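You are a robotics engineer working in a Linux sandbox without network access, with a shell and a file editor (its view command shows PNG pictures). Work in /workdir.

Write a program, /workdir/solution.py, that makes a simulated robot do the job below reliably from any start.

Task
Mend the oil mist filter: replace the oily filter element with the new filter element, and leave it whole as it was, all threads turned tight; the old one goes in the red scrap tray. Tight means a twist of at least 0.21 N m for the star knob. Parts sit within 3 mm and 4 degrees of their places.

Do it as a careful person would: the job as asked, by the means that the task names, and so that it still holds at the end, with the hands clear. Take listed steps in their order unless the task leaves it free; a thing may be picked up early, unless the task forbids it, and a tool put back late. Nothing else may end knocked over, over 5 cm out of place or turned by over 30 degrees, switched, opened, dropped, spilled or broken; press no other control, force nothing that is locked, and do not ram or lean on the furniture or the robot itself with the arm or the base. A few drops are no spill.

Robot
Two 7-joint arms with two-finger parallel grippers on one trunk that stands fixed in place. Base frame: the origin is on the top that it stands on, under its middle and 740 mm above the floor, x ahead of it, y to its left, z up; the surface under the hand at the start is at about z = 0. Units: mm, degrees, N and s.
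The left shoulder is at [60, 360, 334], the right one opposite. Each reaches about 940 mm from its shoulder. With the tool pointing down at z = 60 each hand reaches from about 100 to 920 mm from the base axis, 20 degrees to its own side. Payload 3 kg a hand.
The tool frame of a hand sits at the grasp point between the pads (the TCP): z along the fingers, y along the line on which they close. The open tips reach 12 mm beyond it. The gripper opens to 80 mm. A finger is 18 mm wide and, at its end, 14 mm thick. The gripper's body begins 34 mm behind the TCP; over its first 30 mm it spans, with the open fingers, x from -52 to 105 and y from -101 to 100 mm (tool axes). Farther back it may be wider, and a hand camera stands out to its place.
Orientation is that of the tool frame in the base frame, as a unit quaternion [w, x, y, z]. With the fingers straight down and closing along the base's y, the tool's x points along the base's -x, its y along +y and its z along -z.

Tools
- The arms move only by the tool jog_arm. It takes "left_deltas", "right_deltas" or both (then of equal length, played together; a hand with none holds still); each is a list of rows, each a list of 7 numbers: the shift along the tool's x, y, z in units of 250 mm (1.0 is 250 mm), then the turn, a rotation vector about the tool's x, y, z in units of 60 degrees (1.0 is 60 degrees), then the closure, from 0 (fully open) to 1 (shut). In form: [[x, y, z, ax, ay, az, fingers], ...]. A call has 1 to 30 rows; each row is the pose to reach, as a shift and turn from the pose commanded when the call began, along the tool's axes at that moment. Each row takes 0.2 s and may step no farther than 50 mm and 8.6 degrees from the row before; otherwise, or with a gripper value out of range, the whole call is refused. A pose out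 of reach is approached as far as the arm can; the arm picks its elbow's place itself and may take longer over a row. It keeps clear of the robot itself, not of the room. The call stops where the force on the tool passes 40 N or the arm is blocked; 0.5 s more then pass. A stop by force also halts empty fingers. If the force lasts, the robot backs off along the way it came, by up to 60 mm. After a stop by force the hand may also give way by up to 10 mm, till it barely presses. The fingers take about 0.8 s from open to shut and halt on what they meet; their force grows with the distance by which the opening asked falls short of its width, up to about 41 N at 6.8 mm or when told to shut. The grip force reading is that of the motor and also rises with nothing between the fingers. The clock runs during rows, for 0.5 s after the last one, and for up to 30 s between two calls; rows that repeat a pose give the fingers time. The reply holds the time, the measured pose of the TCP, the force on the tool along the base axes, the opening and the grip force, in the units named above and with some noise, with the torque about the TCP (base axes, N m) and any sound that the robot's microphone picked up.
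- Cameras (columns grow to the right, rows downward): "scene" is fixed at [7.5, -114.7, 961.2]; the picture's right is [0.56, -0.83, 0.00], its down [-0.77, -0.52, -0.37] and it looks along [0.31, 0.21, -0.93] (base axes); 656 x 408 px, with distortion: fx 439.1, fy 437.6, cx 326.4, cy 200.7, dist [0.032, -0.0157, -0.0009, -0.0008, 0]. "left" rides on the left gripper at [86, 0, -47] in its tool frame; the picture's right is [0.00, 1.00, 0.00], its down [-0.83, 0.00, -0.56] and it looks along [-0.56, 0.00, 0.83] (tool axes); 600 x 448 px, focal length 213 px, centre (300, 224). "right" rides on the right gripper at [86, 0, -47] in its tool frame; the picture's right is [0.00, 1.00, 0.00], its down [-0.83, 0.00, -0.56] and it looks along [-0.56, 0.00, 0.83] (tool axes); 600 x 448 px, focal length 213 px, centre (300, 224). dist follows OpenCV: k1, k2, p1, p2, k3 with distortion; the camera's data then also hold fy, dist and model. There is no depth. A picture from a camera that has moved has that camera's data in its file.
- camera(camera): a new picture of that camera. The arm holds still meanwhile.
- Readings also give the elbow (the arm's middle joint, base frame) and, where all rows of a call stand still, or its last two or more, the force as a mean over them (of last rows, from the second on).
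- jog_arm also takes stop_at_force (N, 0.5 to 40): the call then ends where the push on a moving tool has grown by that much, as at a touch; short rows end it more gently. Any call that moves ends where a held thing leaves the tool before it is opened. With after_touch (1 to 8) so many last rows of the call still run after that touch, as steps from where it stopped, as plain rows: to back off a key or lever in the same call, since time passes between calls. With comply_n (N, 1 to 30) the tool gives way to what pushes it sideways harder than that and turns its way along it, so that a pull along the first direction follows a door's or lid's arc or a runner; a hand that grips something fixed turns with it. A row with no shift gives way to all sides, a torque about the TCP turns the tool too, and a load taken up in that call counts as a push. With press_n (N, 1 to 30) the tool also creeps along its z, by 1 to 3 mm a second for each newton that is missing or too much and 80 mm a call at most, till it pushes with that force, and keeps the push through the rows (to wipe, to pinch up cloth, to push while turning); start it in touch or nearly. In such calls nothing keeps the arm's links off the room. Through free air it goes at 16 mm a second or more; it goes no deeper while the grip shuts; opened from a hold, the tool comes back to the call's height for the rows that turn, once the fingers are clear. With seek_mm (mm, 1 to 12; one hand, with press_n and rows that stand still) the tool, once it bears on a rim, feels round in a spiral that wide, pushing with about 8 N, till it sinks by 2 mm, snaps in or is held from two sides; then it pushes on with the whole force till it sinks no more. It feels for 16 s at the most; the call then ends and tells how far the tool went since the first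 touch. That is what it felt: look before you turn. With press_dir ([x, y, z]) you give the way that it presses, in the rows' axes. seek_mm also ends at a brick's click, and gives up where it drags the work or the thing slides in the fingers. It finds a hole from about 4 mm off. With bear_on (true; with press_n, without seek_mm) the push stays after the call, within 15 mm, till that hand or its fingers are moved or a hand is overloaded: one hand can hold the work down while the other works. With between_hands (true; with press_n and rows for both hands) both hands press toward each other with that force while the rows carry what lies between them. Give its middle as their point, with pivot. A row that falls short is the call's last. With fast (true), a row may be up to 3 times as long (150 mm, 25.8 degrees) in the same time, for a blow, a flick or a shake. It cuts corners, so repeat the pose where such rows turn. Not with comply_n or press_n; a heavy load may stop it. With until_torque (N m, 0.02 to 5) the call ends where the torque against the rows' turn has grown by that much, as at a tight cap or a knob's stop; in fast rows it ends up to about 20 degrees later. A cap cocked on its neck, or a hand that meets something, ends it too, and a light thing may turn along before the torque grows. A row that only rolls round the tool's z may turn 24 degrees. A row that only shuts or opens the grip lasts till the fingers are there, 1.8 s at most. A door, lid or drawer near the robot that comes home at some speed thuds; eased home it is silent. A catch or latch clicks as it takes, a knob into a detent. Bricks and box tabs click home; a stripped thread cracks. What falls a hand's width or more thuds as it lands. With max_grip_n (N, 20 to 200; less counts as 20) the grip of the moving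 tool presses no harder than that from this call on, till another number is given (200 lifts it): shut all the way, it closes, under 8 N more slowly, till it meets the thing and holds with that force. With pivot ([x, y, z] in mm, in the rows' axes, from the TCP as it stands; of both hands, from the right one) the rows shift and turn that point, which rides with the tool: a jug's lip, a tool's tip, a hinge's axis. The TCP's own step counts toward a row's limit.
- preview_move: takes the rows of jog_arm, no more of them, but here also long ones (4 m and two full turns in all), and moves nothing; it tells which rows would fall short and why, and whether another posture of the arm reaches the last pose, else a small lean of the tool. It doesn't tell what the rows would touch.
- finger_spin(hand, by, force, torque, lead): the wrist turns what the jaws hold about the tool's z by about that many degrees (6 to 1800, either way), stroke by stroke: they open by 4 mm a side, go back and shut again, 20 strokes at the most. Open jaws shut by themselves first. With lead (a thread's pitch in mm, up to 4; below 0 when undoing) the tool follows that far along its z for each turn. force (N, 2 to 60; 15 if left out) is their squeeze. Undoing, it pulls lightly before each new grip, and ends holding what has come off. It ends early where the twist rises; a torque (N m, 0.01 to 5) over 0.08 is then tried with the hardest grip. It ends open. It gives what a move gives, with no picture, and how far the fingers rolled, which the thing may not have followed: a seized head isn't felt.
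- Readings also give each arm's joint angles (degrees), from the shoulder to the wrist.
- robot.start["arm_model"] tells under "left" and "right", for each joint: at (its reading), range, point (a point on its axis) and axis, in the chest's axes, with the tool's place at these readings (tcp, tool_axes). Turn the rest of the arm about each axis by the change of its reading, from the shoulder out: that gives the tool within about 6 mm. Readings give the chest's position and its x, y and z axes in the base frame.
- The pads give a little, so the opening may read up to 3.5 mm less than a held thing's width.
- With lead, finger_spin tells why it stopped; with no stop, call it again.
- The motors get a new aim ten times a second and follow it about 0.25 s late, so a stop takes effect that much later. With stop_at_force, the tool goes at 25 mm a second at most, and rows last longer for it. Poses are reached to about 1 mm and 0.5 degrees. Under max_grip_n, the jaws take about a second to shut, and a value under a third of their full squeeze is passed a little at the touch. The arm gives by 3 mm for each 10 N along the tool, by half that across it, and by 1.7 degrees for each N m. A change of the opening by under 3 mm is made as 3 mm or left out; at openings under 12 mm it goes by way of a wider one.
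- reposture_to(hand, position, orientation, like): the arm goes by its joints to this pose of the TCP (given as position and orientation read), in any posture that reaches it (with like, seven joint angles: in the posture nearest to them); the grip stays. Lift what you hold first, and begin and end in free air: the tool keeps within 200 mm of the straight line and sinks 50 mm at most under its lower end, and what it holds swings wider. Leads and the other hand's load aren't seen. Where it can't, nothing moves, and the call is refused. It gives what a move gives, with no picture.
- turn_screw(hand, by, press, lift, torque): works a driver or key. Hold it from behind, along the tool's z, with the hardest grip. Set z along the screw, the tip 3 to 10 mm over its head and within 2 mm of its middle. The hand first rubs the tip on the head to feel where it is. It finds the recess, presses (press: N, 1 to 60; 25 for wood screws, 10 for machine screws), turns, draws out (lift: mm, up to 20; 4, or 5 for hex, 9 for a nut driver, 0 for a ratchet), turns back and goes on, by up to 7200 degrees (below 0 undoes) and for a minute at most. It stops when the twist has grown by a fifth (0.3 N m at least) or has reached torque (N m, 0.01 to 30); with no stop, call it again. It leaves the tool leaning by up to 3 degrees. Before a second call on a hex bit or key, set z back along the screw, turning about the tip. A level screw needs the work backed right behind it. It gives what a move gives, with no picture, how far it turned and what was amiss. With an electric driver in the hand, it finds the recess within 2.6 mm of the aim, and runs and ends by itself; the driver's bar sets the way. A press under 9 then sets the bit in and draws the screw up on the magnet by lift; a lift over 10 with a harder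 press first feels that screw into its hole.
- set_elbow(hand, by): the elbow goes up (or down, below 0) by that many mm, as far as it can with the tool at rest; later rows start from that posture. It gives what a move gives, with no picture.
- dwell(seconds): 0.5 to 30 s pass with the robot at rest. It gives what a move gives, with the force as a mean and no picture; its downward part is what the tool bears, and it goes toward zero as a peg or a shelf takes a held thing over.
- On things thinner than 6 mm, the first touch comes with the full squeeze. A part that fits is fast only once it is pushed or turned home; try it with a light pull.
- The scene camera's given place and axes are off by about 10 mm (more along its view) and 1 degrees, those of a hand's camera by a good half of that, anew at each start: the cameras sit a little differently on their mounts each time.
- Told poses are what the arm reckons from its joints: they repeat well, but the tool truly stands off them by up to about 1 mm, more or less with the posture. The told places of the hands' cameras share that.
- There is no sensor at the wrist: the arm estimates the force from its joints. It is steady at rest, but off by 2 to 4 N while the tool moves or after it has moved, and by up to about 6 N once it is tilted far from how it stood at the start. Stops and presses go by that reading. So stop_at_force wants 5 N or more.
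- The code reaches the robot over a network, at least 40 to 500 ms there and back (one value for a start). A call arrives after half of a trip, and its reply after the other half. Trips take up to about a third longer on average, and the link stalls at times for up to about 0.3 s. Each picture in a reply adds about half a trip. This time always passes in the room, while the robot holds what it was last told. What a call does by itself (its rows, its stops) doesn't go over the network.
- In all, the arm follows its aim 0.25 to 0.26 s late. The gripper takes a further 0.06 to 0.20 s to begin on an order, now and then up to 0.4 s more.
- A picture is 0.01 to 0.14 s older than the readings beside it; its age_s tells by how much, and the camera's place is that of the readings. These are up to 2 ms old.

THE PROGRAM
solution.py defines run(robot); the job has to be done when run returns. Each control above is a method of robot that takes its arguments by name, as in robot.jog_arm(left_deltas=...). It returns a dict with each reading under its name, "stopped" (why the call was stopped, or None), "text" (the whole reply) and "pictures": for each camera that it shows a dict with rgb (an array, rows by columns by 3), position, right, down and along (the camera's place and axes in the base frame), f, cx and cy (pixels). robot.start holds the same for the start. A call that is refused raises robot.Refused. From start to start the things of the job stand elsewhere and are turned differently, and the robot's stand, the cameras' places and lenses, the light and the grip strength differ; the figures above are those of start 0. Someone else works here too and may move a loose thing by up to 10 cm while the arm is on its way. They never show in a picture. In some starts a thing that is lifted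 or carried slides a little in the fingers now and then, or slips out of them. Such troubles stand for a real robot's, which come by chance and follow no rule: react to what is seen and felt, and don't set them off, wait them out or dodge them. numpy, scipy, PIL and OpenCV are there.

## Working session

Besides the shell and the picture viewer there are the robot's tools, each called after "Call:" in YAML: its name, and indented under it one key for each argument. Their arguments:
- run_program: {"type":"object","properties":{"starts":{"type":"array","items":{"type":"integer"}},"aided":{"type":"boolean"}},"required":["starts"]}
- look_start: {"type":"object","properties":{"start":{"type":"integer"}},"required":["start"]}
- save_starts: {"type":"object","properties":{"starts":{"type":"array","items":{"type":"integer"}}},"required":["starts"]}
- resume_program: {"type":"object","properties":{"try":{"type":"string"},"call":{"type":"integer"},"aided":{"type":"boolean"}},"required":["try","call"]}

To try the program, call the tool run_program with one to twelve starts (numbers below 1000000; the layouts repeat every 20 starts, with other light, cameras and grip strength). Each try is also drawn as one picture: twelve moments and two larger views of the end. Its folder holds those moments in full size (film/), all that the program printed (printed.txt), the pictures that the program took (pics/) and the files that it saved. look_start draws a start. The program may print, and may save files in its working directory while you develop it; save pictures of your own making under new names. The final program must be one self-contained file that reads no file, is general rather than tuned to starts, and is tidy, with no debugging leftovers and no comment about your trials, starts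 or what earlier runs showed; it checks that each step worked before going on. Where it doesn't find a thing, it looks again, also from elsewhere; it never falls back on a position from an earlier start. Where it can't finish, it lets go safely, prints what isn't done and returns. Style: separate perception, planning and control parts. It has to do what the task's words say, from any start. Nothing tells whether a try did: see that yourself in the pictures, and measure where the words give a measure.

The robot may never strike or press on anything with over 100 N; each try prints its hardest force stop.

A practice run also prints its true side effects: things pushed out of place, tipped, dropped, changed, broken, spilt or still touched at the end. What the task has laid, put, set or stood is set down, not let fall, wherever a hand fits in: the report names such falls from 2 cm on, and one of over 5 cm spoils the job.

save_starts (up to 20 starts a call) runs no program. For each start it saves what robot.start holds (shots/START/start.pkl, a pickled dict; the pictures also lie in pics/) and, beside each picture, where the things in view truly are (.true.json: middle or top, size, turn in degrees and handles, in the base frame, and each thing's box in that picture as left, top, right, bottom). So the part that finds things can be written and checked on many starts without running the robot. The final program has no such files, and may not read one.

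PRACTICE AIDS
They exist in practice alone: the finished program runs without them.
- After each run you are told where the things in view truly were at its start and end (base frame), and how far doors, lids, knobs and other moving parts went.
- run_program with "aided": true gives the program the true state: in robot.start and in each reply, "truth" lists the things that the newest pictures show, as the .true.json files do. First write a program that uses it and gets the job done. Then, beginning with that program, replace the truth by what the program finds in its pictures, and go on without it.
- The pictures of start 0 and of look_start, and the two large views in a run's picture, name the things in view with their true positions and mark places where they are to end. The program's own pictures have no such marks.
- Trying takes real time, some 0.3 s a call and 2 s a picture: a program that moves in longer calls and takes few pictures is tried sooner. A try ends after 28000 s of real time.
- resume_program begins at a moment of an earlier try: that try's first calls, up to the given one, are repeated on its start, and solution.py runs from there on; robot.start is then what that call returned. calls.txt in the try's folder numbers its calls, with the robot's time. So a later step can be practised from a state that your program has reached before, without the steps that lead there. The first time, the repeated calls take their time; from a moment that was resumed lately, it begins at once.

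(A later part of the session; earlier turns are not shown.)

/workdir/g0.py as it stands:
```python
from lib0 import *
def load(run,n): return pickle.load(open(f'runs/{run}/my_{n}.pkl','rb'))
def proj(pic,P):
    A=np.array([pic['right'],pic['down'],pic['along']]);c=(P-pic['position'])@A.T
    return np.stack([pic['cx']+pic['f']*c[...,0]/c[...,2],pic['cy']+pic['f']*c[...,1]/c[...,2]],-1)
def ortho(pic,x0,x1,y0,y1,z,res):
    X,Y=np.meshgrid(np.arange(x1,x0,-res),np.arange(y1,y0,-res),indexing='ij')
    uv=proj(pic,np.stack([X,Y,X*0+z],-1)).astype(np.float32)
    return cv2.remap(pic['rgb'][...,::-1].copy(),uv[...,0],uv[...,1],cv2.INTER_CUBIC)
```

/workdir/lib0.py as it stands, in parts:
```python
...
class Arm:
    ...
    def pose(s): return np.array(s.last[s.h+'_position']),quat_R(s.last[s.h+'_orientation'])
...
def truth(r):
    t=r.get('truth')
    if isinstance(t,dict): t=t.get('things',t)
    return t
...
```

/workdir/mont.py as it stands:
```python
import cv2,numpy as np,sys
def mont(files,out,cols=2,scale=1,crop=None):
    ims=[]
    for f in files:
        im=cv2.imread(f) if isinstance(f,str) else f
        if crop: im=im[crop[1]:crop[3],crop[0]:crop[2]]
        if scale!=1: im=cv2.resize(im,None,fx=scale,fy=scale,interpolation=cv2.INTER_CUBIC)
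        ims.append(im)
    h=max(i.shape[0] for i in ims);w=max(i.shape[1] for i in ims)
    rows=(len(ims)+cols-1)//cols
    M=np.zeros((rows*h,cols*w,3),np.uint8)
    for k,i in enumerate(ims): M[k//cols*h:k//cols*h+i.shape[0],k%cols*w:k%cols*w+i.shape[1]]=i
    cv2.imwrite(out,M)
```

View /workdir/v/a.png

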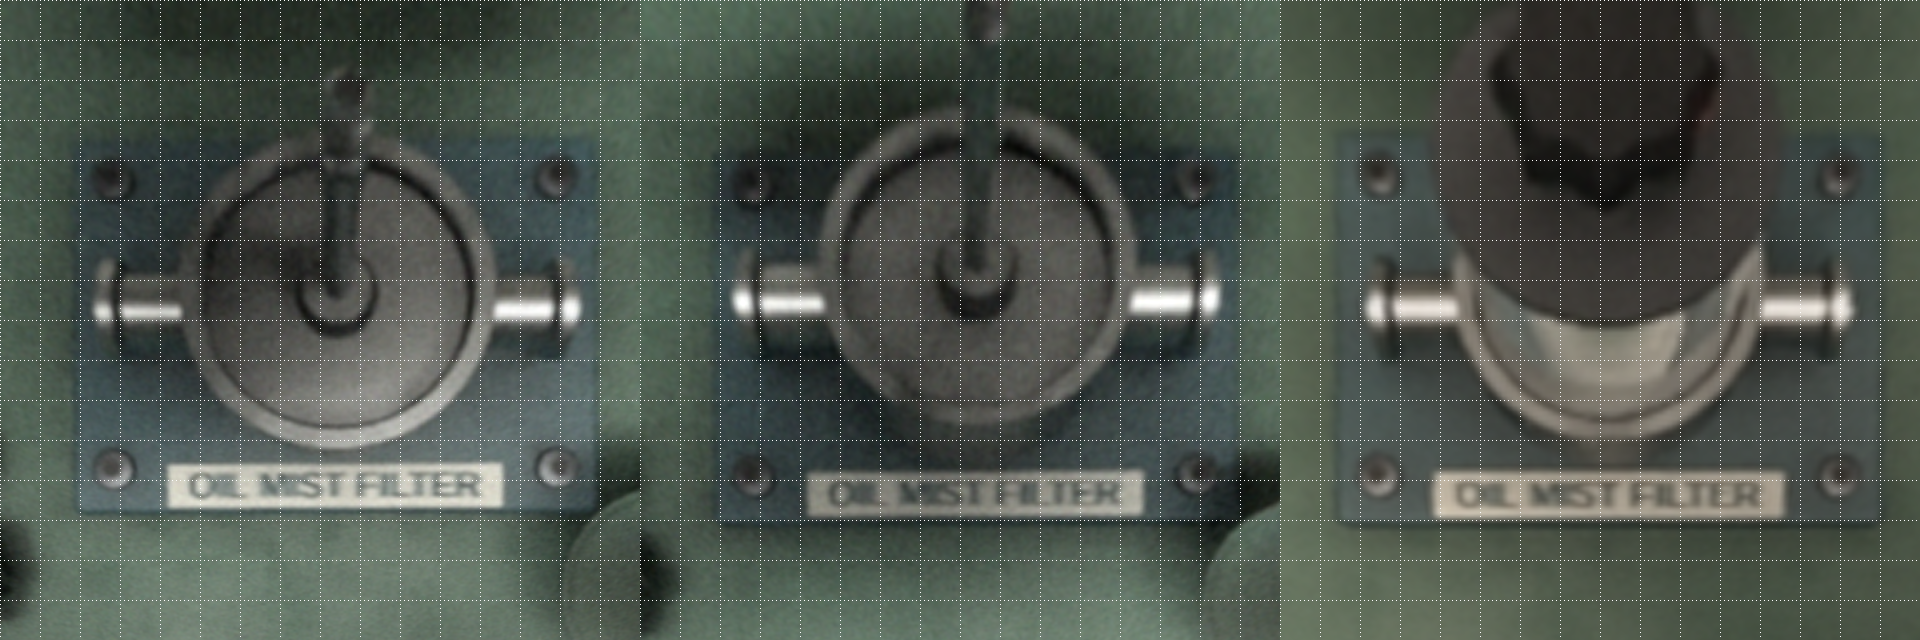

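View /workdir/v/b.png

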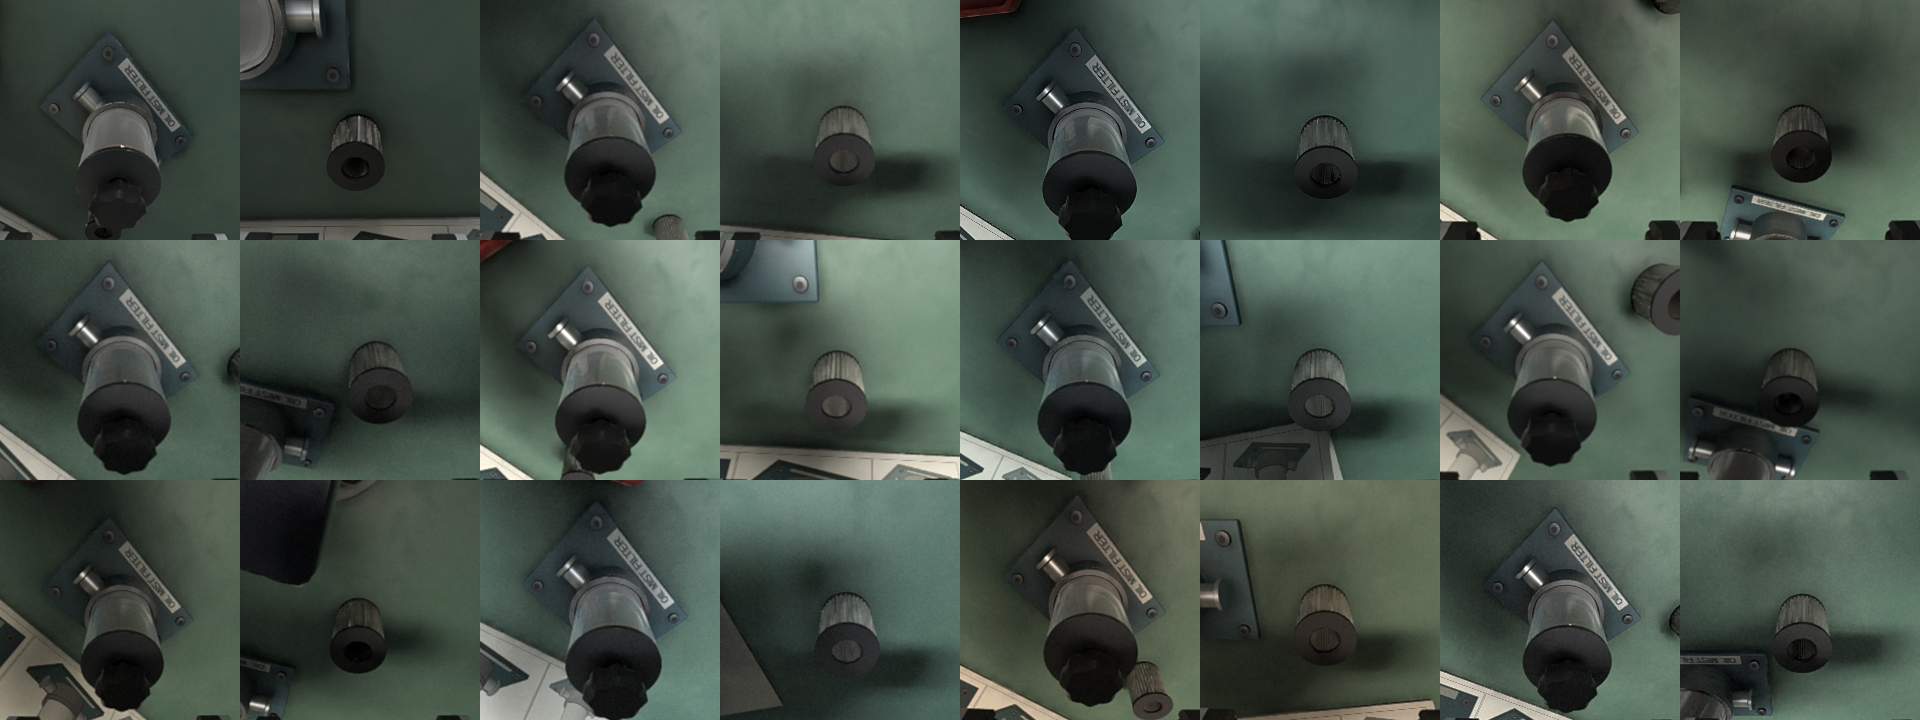

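```bash
cd /workdir; cat >> g0.py <<'E'
RUNS={0:'008_start0',1:'008_start1',**{s:f'009_start{s}' for s in (2,3,4,5,6,7,8,13,14,16,18,19)}}
def T(r,n):
    for t in truth(r):
        if t['name']==n: return t
E
python3 -c "
from g0 import *
from mont import *
ims=[]
for s,run in RUNS.items():
    r=load(run,'s1');pic=r['pictures']['right']
    im=cv2.GaussianBlur(pic['rgb'].astype(np.float32),(0,0),1.0)
    L=np.log(im+4)
    a=L[...,1]-(L[...,0]+L[...,2])/2; b=L[...,2]-L[...,0]
    g=L[...,1]-L[...,0]
    reg=np.s_[90:230,150:450]
    a0,b0=np.median(a[reg]),np.median(b[reg])
    def at(P):
        u,v=np.round(proj(pic,np.array(P,float))).astype(int);return np.array([a[v,u]-a0,b[v,u]-b0,L[v,u].mean()-np.median(L[reg].mean(-1))])
    c=np.array(T(r,'filter dome')['centre']);e=np.array(T(r,'new filter element')['centre']);t=np.array(T(r,'red scrap tray')['centre'])
    sg=np.sign(pic['position'][1]-c[1])
    print(s,np.array([a0,b0,np.median(im[reg])]),'plate',at([c[0]-20,c[1]+50*sg,7]),'knob',at([c[0],c[1],135]),'el',at([e[0],e[1],56]),'tray',at(t),'sd',np.array([1.48*np.median(abs(a[reg]-a0)),1.48*np.median(abs(b[reg]-b0))]))
    vis=np.stack([128+400*(b-b0),128+600*(a-a0),128-400*(b-b0)],-1).clip(0,255).astype(np.uint8)
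    if s in (0,2,5,6,16,18): ims+= [pic['rgb'][:300,:,::-1],vis[:300]]
mont(ims,'v/a.png',4,0.8)
"
```

```text
Traceback (most recent call last):
  File "<string>", line 15, in <module>
    c=np.array(T(r,'filter dome')['centre']);e=np.array(T(r,'new filter element')['centre']);t=np.array(T(r,'red scrap tray')['centre'])
                                                                                                        ~~~~~~~~~~~~~~~~~~~~~^^^^^^^^^^
TypeError: 'NoneType' object is not subscriptable
```

View /workdir/v/a.png

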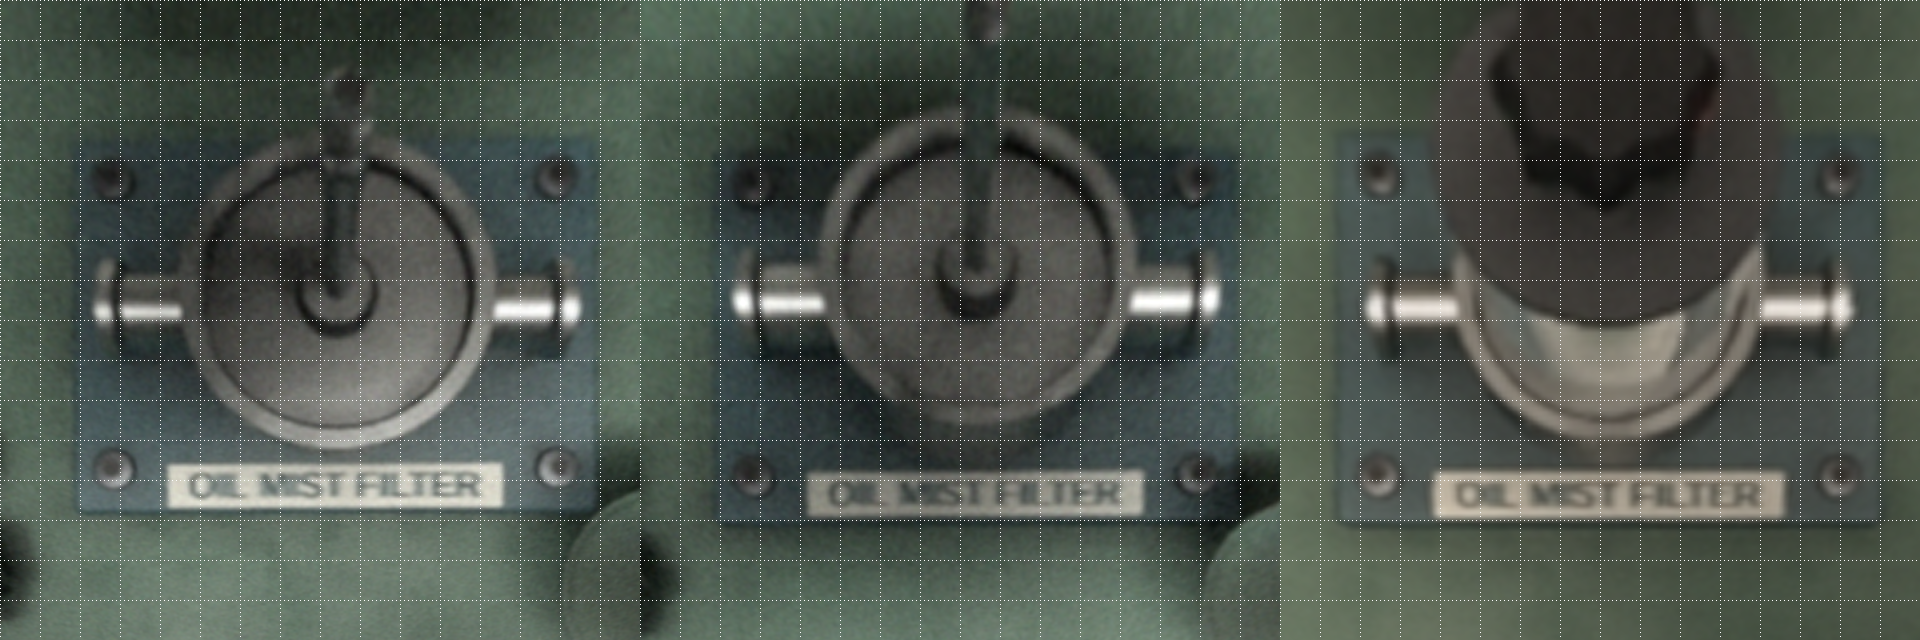

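```bash
cd /workdir; cat >> g0.py <<'E'
def start_truth(s):
    out={}
    for cam in ('scene','left','right'):
        for t in json.load(open(f'shots/{s%20}/pics/000_{cam}.true.json'))['things']: out[t['name']]=t
    if s in RUNS:
        for n in ('s0','s1','s2'):
            for t in truth(load(RUNS[s],n)): out.setdefault(t['name'],t)
    if 'red scrap tray' not in out and 'tray' in out: out['red scrap tray']=dict(centre=out['tray']['top'],yaw=out['tray']['yaw'])
    return out
E
python3 -c "
from g0 import *
from mont import *
ims=[]
for s,run in RUNS.items():
    r=load(run,'s1');pic=r['pictures']['right'];tr=start_truth(s)
    im=cv2.GaussianBlur(pic['rgb'].astype(np.float32),(0,0),1.0)
    L=np.log(im+4)
    a=L[...,1]-(L[...,0]+L[...,2])/2; b=L[...,2]-L[...,0]
    reg=np.s_[90:230,150:450]
    a0,b0=np.median(a[reg]),np.median(b[reg])
    def at(P):
        u,v=np.round(proj(pic,np.array(P,float))).astype(int);return np.array([a[v,u]-a0,b[v,u]-b0,L[v,u].mean()-np.median(L[reg].mean(-1))])
    c=np.array(tr['filter dome']['centre']);e=np.array(tr['new filter element']['centre']);t=np.array(tr['red scrap tray']['centre']) if 'red scrap tray' in tr else c
    sg=np.sign(pic['position'][1]-c[1])
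    print(s,np.array([a0,b0,np.median(im[reg])]),'plate',at([c[0]-20,c[1]+50*sg,7]),'knob',at([c[0],c[1],135]),'el',at([e[0],e[1],56]),'tray',at(t),'sd',np.array([1.48*np.median(abs(a[reg]-a0)),1.48*np.median(abs(b[reg]-b0))]))
    vis=np.stack([128+400*(b-b0),128+600*(a-a0),128-400*(b-b0)],-1).clip(0,255).astype(np.uint8)
    if s in (0,2,5,6,16,18): ims+= [pic['rgb'][:300,:,::-1],vis[:300]]
mont(ims,'v/c.png',4,0.8)
"
```

```text
0 [ 0.15  0.03 90.23] plate [-0.09  0.05  0.25] knob [-0.14 -0.08  0.01] el [-0.14 -0.07 -0.57] tray [-0.46 -0.87 -0.02] sd [0.02 0.02]
1 [  0.15  -0.07 105.5 ] plate [-0.09  0.07  0.14] knob [-0.13 -0.07 -0.31] el [-0.1  -0.22 -1.14] tray [-0.47 -0.88 -0.12] sd [0.02 0.01]
2 [ 0.15  0.07 65.45] plate [-0.1   0.05 -0.14] knob [-0.13 -0.18 -0.24] el [-0.12 -0.17 -0.5 ] tray [-0.5  -0.99 -0.09] sd [0.02 0.02]
3 [ 0.14  0.05 97.17] plate [-0.11  0.03  0.12] knob [-0.14 -0.08 -0.01] el [-0.13 -0.13 -0.56] tray [-0.46 -0.87 -0.15] sd [0.02 0.02]
4 [ 0.15  0.12 91.1 ] plate [-0.09  0.08  0.2 ] knob [-0.13 -0.08 -0.19] el [-0.1  -0.11 -0.98] tray [-0.47 -0.89 -0.06] sd [0.02 0.02]
5 [  0.15  -0.02 118.16] plate [-0.08  0.1  -0.05] knob [-0.14 -0.07 -0.54] el [-0.08 -0.21 -1.4 ] tray [-0.48 -0.89 -0.17] sd [0.02 0.01]
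6 [ 0.15  0.05 89.8 ] plate [-0.1   0.03  0.24] knob [-0.13 -0.09 -0.04] el [-0.1  -0.16 -1.2 ] tray [-0.43 -0.79  0.25] sd [0.02 0.02]
7 [  0.14   0.03 125.81] plate [-0.09  0.06  0.14] knob [-0.13 -0.08 -0.18] el [-0.11 -0.16 -0.53] tray [-0.45 -0.85 -0.03] sd [0.03 0.02]
8 [  0.16   0.12 104.94] plate [-0.1   0.05  0.24] knob [-0.13 -0.09 -0.08] el [-0.11 -0.15 -0.42] tray [-0.48 -0.94 -0.19] sd [0.02 0.02]
13 [  0.14   0.03 100.77] plate [-0.11  0.02  0.18] knob [-0.14 -0.08 -0.1 ] el [-0.12 -0.11 -0.64] tray [-0.44 -0.81  0.16] sd [0.02 0.02]
14 [ 0.16 -0.03 81.05] plate [-0.09  0.05  0.23] knob [-0.13 -0.09 -0.08] el [-0.14 -0.1  -0.71] tray [-0.52 -1.02 -0.25] sd [0.02 0.02]
16 [ 0.14  0.14 96.21] plate [-0.09  0.07  0.05] knob [-0.13 -0.08 -0.39] el [-0.12 -0.12 -0.44] tray [-0.49 -0.94 -0.09] sd [0.02 0.02]
18 [ 0.15 -0.12 91.69] plate [-0.11  0.01  0.25] knob [-0.14 -0.09  0.04] el [-0.08 -0.17 -2.13] tray [-0.49 -0.95 -0.04] sd [0.02 0.02]
19 [  0.14   0.04 104.5 ] plate [-0.1   0.05  0.22] knob [-0.14 -0.09 -0.08] el [-0.07 -0.19 -1.28] tray [-0.42 -0.75  0.23] sd [0.02 0.02]
```

View /workdir/v/c.png

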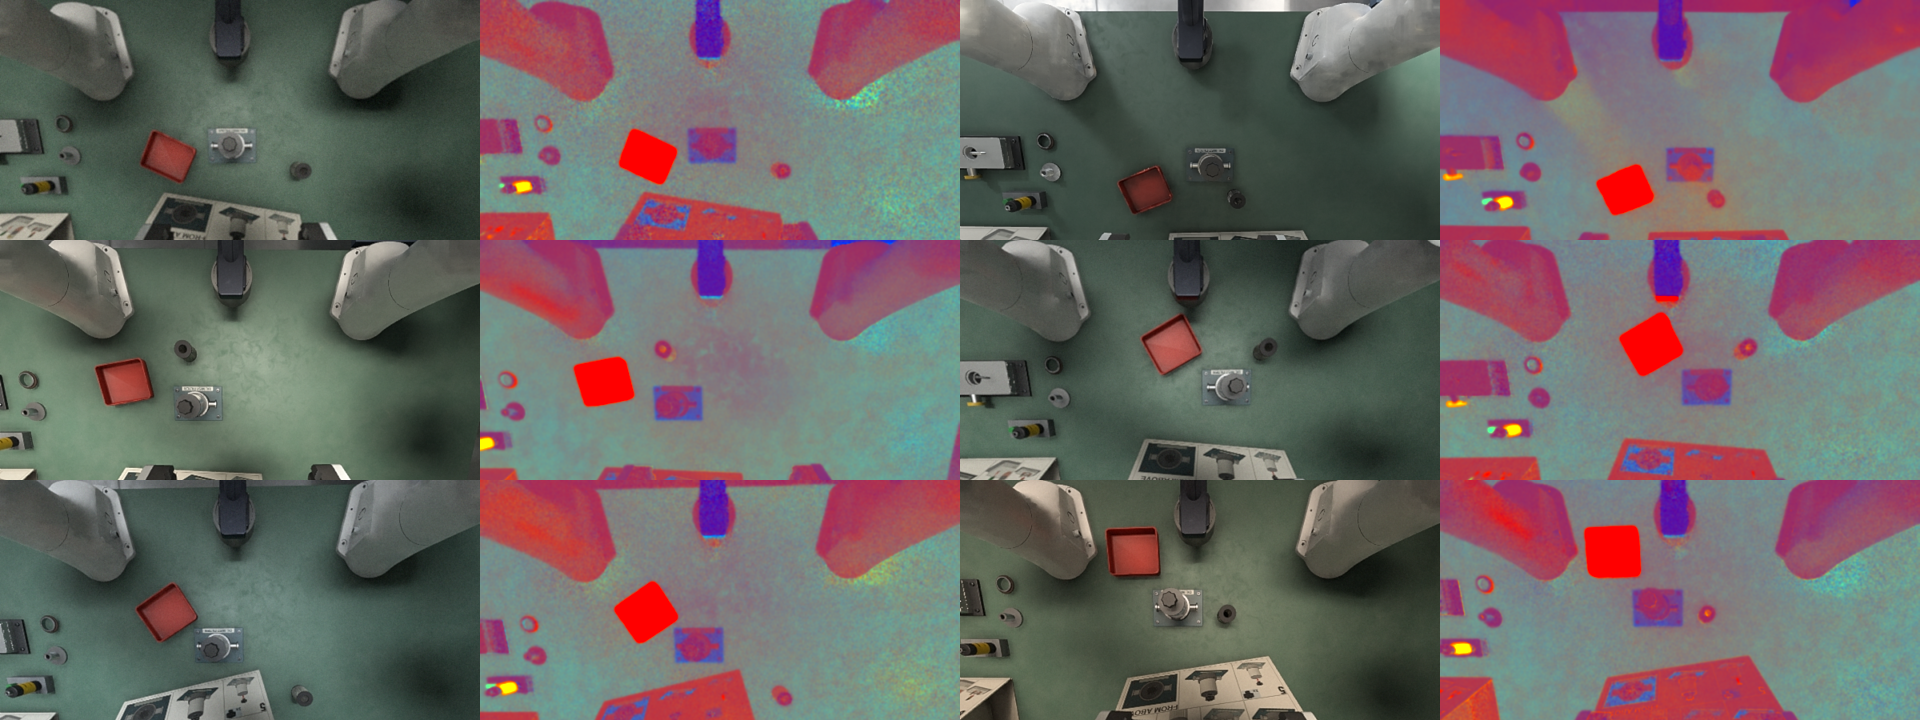

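```bash
cd /workdir
cat > eng.py <<'E'
import numpy as np, cv2
from scipy.spatial.transform import Rotation
from scipy import ndimage

def rotation(vector):
    return Rotation.from_rotvec(vector, degrees=True).as_matrix()

def frame(position=(0, 0, 0), axes=np.eye(3)):
    matrix = np.eye(4)
    matrix[:3, :3], matrix[:3, 3] = axes, position
    return matrix

def moved(pose, points):
    return np.asarray(points, float) @ pose[:3, :3].T + pose[:3, 3]

def cylinder(radius, low, high):
    angle = np.linspace(0, 2 * np.pi, 60, endpoint=False)
    ring = radius * np.c_[np.cos(angle), np.sin(angle)]
    return np.vstack([np.c_[ring, np.full(60, z)] for z in (low, high)])

def box(xs, ys, zs):
    return np.array([(x, y, z) for x in xs for y in ys for z in zs], float)

TOLD_MOUNT = frame((85.7, 0, -47.7), np.array([[0, 1, 0], [-0.8261, 0, -0.5635], [-0.5635, 0, 0.8261]]).T)

def gripper_solids(opening):
    half = opening / 2
    fingers = [np.vstack([box((-11, 11), (s * (half - 1), s * (half + 15)), (-12, 13)),
                          box((-13, 13), (s * (half + 2), s * (half + 27)), (-36, -30))]) for s in (-1, 1)]
    return fingers + [box((-35, 35), (-100, 100), (-45, -33))]

class View:
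    def __init__(self, picture, opening):
        axes = np.array([picture["right"], picture["down"], picture["along"]]).T
        self.told = frame(picture["position"], Rotation.from_matrix(axes).as_matrix())
        self.tool = self.told @ np.linalg.inv(TOLD_MOUNT)
        self.focal, self.centre = picture["f"], np.array([picture["cx"], picture["cy"]])
        self.opening = opening
        self.rgb = picture["rgb"]
        smooth = cv2.GaussianBlur(self.rgb.astype(np.float32), (0, 0), 0.9)
        red, green, blue = np.moveaxis(np.log(smooth + 4), -1, 0)
        self.green, self.blue = green - (red + blue) / 2, blue - red
        root = np.sqrt(smooth + 10)
        r, g, b = np.moveaxis(root, -1, 0)
        self.bands = np.dstack([(r + g + b) / 3, 2.5 * (g - (r + b) / 2), 1.0 * (b - r)])

    def project(self, points, mount):
        local = moved(np.linalg.inv(self.told @ mount), points)
        return self.centre + self.focal * local[..., :2] / np.maximum(local[..., 2:], 5)

def sample(image, pixels):
    flat = pixels.reshape(-1, pixels.shape[-2], 2).astype(np.float32)
    values = cv2.remap(image, flat[..., 0], flat[..., 1], cv2.INTER_LINEAR, borderMode=cv2.BORDER_REPLICATE)
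    return values.reshape(pixels.shape[:-1] + image.shape[2:])

def covered(pixels, corners, margin):
    hull = cv2.convexHull(corners.astype(np.float32))[:, 0]
    side = np.roll(hull, -1, 0) - hull
    normal = np.c_[side[:, 1], -side[:, 0]] / (np.linalg.norm(side, axis=1, keepdims=True) + 1e-9)
    return (pixels @ normal.T - (hull * normal).sum(1)).max(-1) < margin

class Outline:
    def __init__(self, view, corners, weights, covers, spacing=2.5):
        covers = list(covers)
        rows, start = [], 0
        for index, (pixels, weight) in enumerate(zip(corners, weights)):
            if weight:
                first = cv2.convexHull(pixels.astype(np.float32), returnPoints=False).ravel()
                second = np.roll(first, -1)
                side = pixels[second] - pixels[first]
                length = np.linalg.norm(side, axis=1) + 1e-9
                ends = np.cumsum(length)
                along = np.arange(spacing / 2, ends[-1], max(spacing, ends[-1] / 300))
                k = np.searchsorted(ends, along)
                share = 1 - (ends[k] - along) / length[k]
                at = pixels[first[k]] + share[:, None] * side[k]
                seen = np.all((at > 8) & (at < 2 * view.centre - 8), axis=1)
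                for cover in covers:
                    seen &= ~covered(at, cover, 2.0)
                rows.append(np.c_[first[k] + start, second[k] + start, share, side[k, 1] / length[k], -side[k, 0] / length[k],
                                  np.full(len(k), weight), np.full(len(k), index)][seen])
            covers.append(pixels)
            start += len(pixels)
        rows = np.vstack(rows)
        self.view, self.first, self.second = view, rows[:, 0].astype(int), rows[:, 1].astype(int)
        self.share, self.normal, self.weight, self.index = rows[:, 2:3], rows[:, 3:5], rows[:, 5], rows[:, 6].astype(int)

    def pixels(self, corners):
        corners = np.vstack(corners)
        return corners[self.first] * (1 - self.share) + corners[self.second] * self.share

    def contrast(self, pixels):
        """pixels (..., n, 2)"""
        tangent = self.normal[:, ::-1] * (1, -1)
        step = sum(sample(self.view.bands, pixels + 0.7 * self.normal + t * tangent) -
                   sample(self.view.bands, pixels - 0.7 * self.normal + t * tangent) for t in (-1.2, 0, 1.2)) / 3
        return np.linalg.norm(step, axis=-1)

    def best_shift(self, pixels, reach):
        steps = np.arange(-reach, reach + 0.1, 1.0)
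        shifts = np.stack(np.meshgrid(steps, steps), -1).reshape(-1, 2)
        score = np.minimum(self.contrast(pixels + shifts[:, None]), 0.5) @ self.weight
        score = ndimage.gaussian_filter(score.reshape(len(steps), -1), 1.0)
        return shifts[score.argmax()]

    def edges(self, pixels, reach):
        steps = np.arange(-reach - 0.5, reach + 0.6, 0.5)
        profile = self.contrast(pixels + steps[:, None, None] * self.normal)
        before, peak, after = profile[:-2], profile[1:-1], profile[2:]
        score = np.where((peak >= before) & (peak > after), peak, 0) * np.exp(-0.5 * (steps[1:-1, None] / reach) ** 2)
        best = score.argmax(0), np.arange(len(pixels))
        fine = 0.25 * (after[best] - before[best]) / np.maximum(2 * peak[best] - before[best] - after[best], 1e-6)
        offset = steps[1:-1][best[0]] + np.clip(fine, -0.25, 0.25)
        trust = np.clip((np.where(score[best] > 0, peak[best], 0) - 0.10) / 0.2, 0, 1)
        return pixels + offset[:, None] * self.normal, trust

def fit_edges(draw, start, spread, reaches=(4, 3, 2, 2, 1.5), shift=0, debug=None):
    """draw(x) -> list of (view, corners, weights, covers)"""
    start, spread = np.array(start, float), np.array(spread, float)
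    x = start.copy()
    for turn, reach in enumerate(reaches):
        outlines, targets, trusts = [], [], []
        for view, corners, weights, covers in draw(x):
            outline = Outline(view, corners, weights, covers)
            pixels = outline.pixels(corners)
            if shift and turn == 0:
                pixels = pixels + outline.best_shift(pixels, shift)
            target, trust = outline.edges(pixels, reach)
            outlines.append(outline); targets.append(target); trusts.append(trust)
        target, trust = np.vstack(targets), np.concatenate(trusts)
        normal = np.vstack([o.normal for o in outlines])
        weight = np.concatenate([o.weight for o in outlines])

        def misses(x):
            pixels = np.vstack([o.pixels(d[1]) for o, d in zip(outlines, draw(x))])
            return ((target - pixels) * normal).sum(1)

        miss = misses(x)
        slope = np.stack([(miss - misses(x + d)) / 0.02 for d in 0.02 * np.eye(len(x))], 1)
        step = np.zeros(len(x))
        for scale in reach * np.array([4, 1, 0.5, 0.3, 0.3, 0.3]):
            w = weight * trust / (1 + ((miss - slope @ step) / scale) ** 2)
            information = slope.T @ (slope * w[:, None]) + np.diag(spread ** -2.0)
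            step = np.linalg.solve(information, slope.T @ (w * miss) + (start - x) / spread ** 2)
        x = x + step
    left = miss - slope @ step
    support = (weight * trust * (abs(left) < 1.0)).sum() / weight.sum()
    if debug is not None:
        debug.update(outlines=outlines, target=target, trust=trust, left=left, sigma=np.sqrt(np.diag(np.linalg.inv(information))))
    return x, support

def mount_of(x):
    return frame(x[:3], rotation(x[3:6]))

def drawn(view, mount, pose, solids):
    covers = [view.project(moved(view.tool, s), mount) for s in gripper_solids(view.opening)]
    return view, [view.project(moved(pose, s), mount) for s, _ in solids], [w for _, w in solids], covers
E
cat > t1.py <<'E'
from g0 import *
from eng import *
from mont import *
import sys,time
D0=dict(px=46.5,py=65,ph=7,lx0=-47,lx1=-36,ly=42,lr=29,lz0=107,br=35,bz=39)
def filt(d,knob=True):
    return ([(cylinder(17.5,121,135),0),(cylinder(8,110,121),0)] if knob else [])+[(cylinder(d['lr'],d['lz0'],110),1),(cylinder(28.5,39,107),0),(cylinder(d['br'],d['bz']-1,d['bz']),0),(cylinder(d['br'],7,d['bz']),0),(box((-13,13),(-57,57),(10,33)),0),
      (box((d['lx0'],d['lx1']),(-d['ly'],d['ly']),(d['ph'],)),1),(box((-d['px'],d['px']),(-d['py'],d['py']),(0,d['ph'])),1)]
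def overlay(dbg,draw,x,crop=(180,60,420,320),sc=2):
    ims=[];k=0
    for o,d in zip(dbg['outlines'],draw(x)):
        im=(255*(o.view.rgb[crop[1]:crop[3],crop[0]:crop[2],::-1]/255.)**0.7).astype(np.uint8)
        im=cv2.resize(im,None,fx=sc,fy=sc,interpolation=cv2.INTER_CUBIC)
        for p in o.pixels(d[1]):
            ok=dbg['trust'][k]>0.3 and abs(dbg['left'][k])<1;k+=1
            q=((p-crop[:2]+0.5)*sc-0.5).round().astype(int)
            if 0<=q[0]<im.shape[1] and 0<=q[1]<im.shape[0]: im[q[1],q[0]]=(0,255,255) if ok else (0,0,255)
        ims.append(im)
    return ims
if __name__=='__main__':
  for s,run in RUNS.items():
    t0=time.time()
    tr=start_truth(s);c=np.array(tr['filter dome']['centre'])
    views=[View(load(run,n)['pictures']['right'],80) for n in 's0 s1 s2 c0 c1 c2 c3 c4'.split()]
    S=filt(D0)
    use=views
    def draw(x): return [drawn(v,mount_of(x),frame((x[6],x[7],0),rotation((0,0,x[8]))),S) for v in use]
    dbg={}
    x,sup=fit_edges(draw,[0]*6+[c[0]+3,c[1]-3,0],[6]*3+[1]*3+[10,10,5],shift=16,reaches=(5,4,3,2,2,1.5),debug=dbg)
    keys=list(D0)
    def draw2(x):
        S=filt({k:D0[k]+v for k,v in zip(keys,x[9:])})
        return [drawn(v,mount_of(x),frame((x[6],x[7],0),rotation((0,0,x[8]))),S) for v in use]
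    x2,sup2=fit_edges(draw2,list(x)+[0]*len(keys),[6]*3+[1]*3+[10,10,5]+[2]*len(keys),reaches=(3,3,2,2,1.5),debug=dbg)
    print(s,x2[:6],x2[6:9]-[c[0],c[1],0],round(sup,2),round(sup2,2),np.array([D0[k] for k in keys[:-2]])+x2[9:-2])
    if s in (0,2): cv2.imwrite(f'v/o{s}.png',np.hstack(overlay(dbg,draw2,x2)[3:7]))
  print(dbg['sigma'],time.time()-t0)
  mont(['v/o0.png','v/o2.png'],'v/a.png',1)
E
python3 t1.py
```

```text
0 [ 2.65  7.33 -9.11  0.36  0.2   0.38] [ 0.2   0.12 -0.  ] 0.63 0.86 [ 47.79  67.83   9.95 -48.16 -35.96  44.05  28.21 106.52]
1 [ 1.41  3.71 -5.8   0.06  0.12 -0.03] [-0.3   0.06  0.08] 0.61 0.89 [ 48.76  69.14   8.78 -49.13 -36.93  44.71  28.85 106.57]
2 [  4.27  -1.47 -11.23  -0.24  -0.17  -0.36] [ 0.21  0.02 -0.09] 0.55 0.91 [ 48.71  69.37   8.17 -48.16 -36.17  44.41  28.6  106.01]
3 [-3.04  1.96 -0.88 -0.62 -0.03  0.42] [-0.29 -0.31 -0.05] 0.65 0.9 [ 47.9   67.99  10.08 -48.1  -36.18  43.98  28.44 106.63]
4 [-2.19 -4.3   1.18  0.12 -0.34 -0.13] [ 0.24 -0.8   0.11] 0.65 0.92 [ 48.3   68.78   9.22 -48.53 -36.84  44.33  28.92 106.48]
5 [-2.62  9.27 -6.    0.41  0.66  0.05] [0.15 0.43 0.11] 0.59 0.96 [ 48.86  69.13   8.37 -49.04 -37.04  44.73  28.91 106.52]
6 [0.11 0.86 2.58 0.32 0.32 0.52] [ 0.26  0.4  -0.02] 0.62 0.9 [ 48.02  68.01   9.99 -48.13 -36.17  44.03  28.39 106.27]
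7 [ 3.15 -0.51 -4.72 -0.04 -0.21  0.31] [-0.21 -0.18 -0.22] 0.6 0.92 [ 48.8   69.4    8.35 -49.15 -36.91  44.92  29.08 106.32]
8 [-0.11 -0.06  1.88 -0.32  0.17  0.4 ] [0.4  0.17 0.01] 0.58 0.92 [ 48.54  68.75   9.14 -48.58 -36.57  44.44  28.78 106.83]
13 [ 7.07  1.07 -5.96 -0.62  0.28  0.13] [ 0.61 -0.44  0.03] 0.63 0.89 [ 48.97  69.05   8.93 -48.92 -36.65  44.76  28.99 106.66]
14 [  1.17  -4.   -17.5   -0.35   0.12   0.41] [-0.13  0.04  0.02] 0.62 0.89 [ 48.53  69.24   8.94 -48.96 -36.73  44.73  28.91 106.17]
16 [-3.67 -3.39  1.8  -0.24 -0.58  0.24] [-0.41  0.41  0.18] 0.58 0.8 [ 49.09  64.     7.56 -49.26 -37.12  45.17  29.24 106.32]
18 [-1.8   6.04  3.89  0.44 -0.53 -0.07] [ 0.22  0.1  -0.02] 0.66 0.9 [ 47.56  67.62  10.4  -47.77 -36.02  43.74  28.31 106.37]
19 [-0.77 -2.24 -6.04 -0.3  -0.58 -0.3 ] [-0.07 -0.02  0.01] 0.53 0.92 [ 48.18  68.57   9.33 -48.56 -36.67  44.32  28.8  106.41]
[0.13 0.23 0.5  0.04 0.04 0.06 0.05 0.05 0.1  0.19 0.22 0.43 0.18 0.16 0.21 0.12 0.42 2.   2.  ] 0.6577098369598389
```

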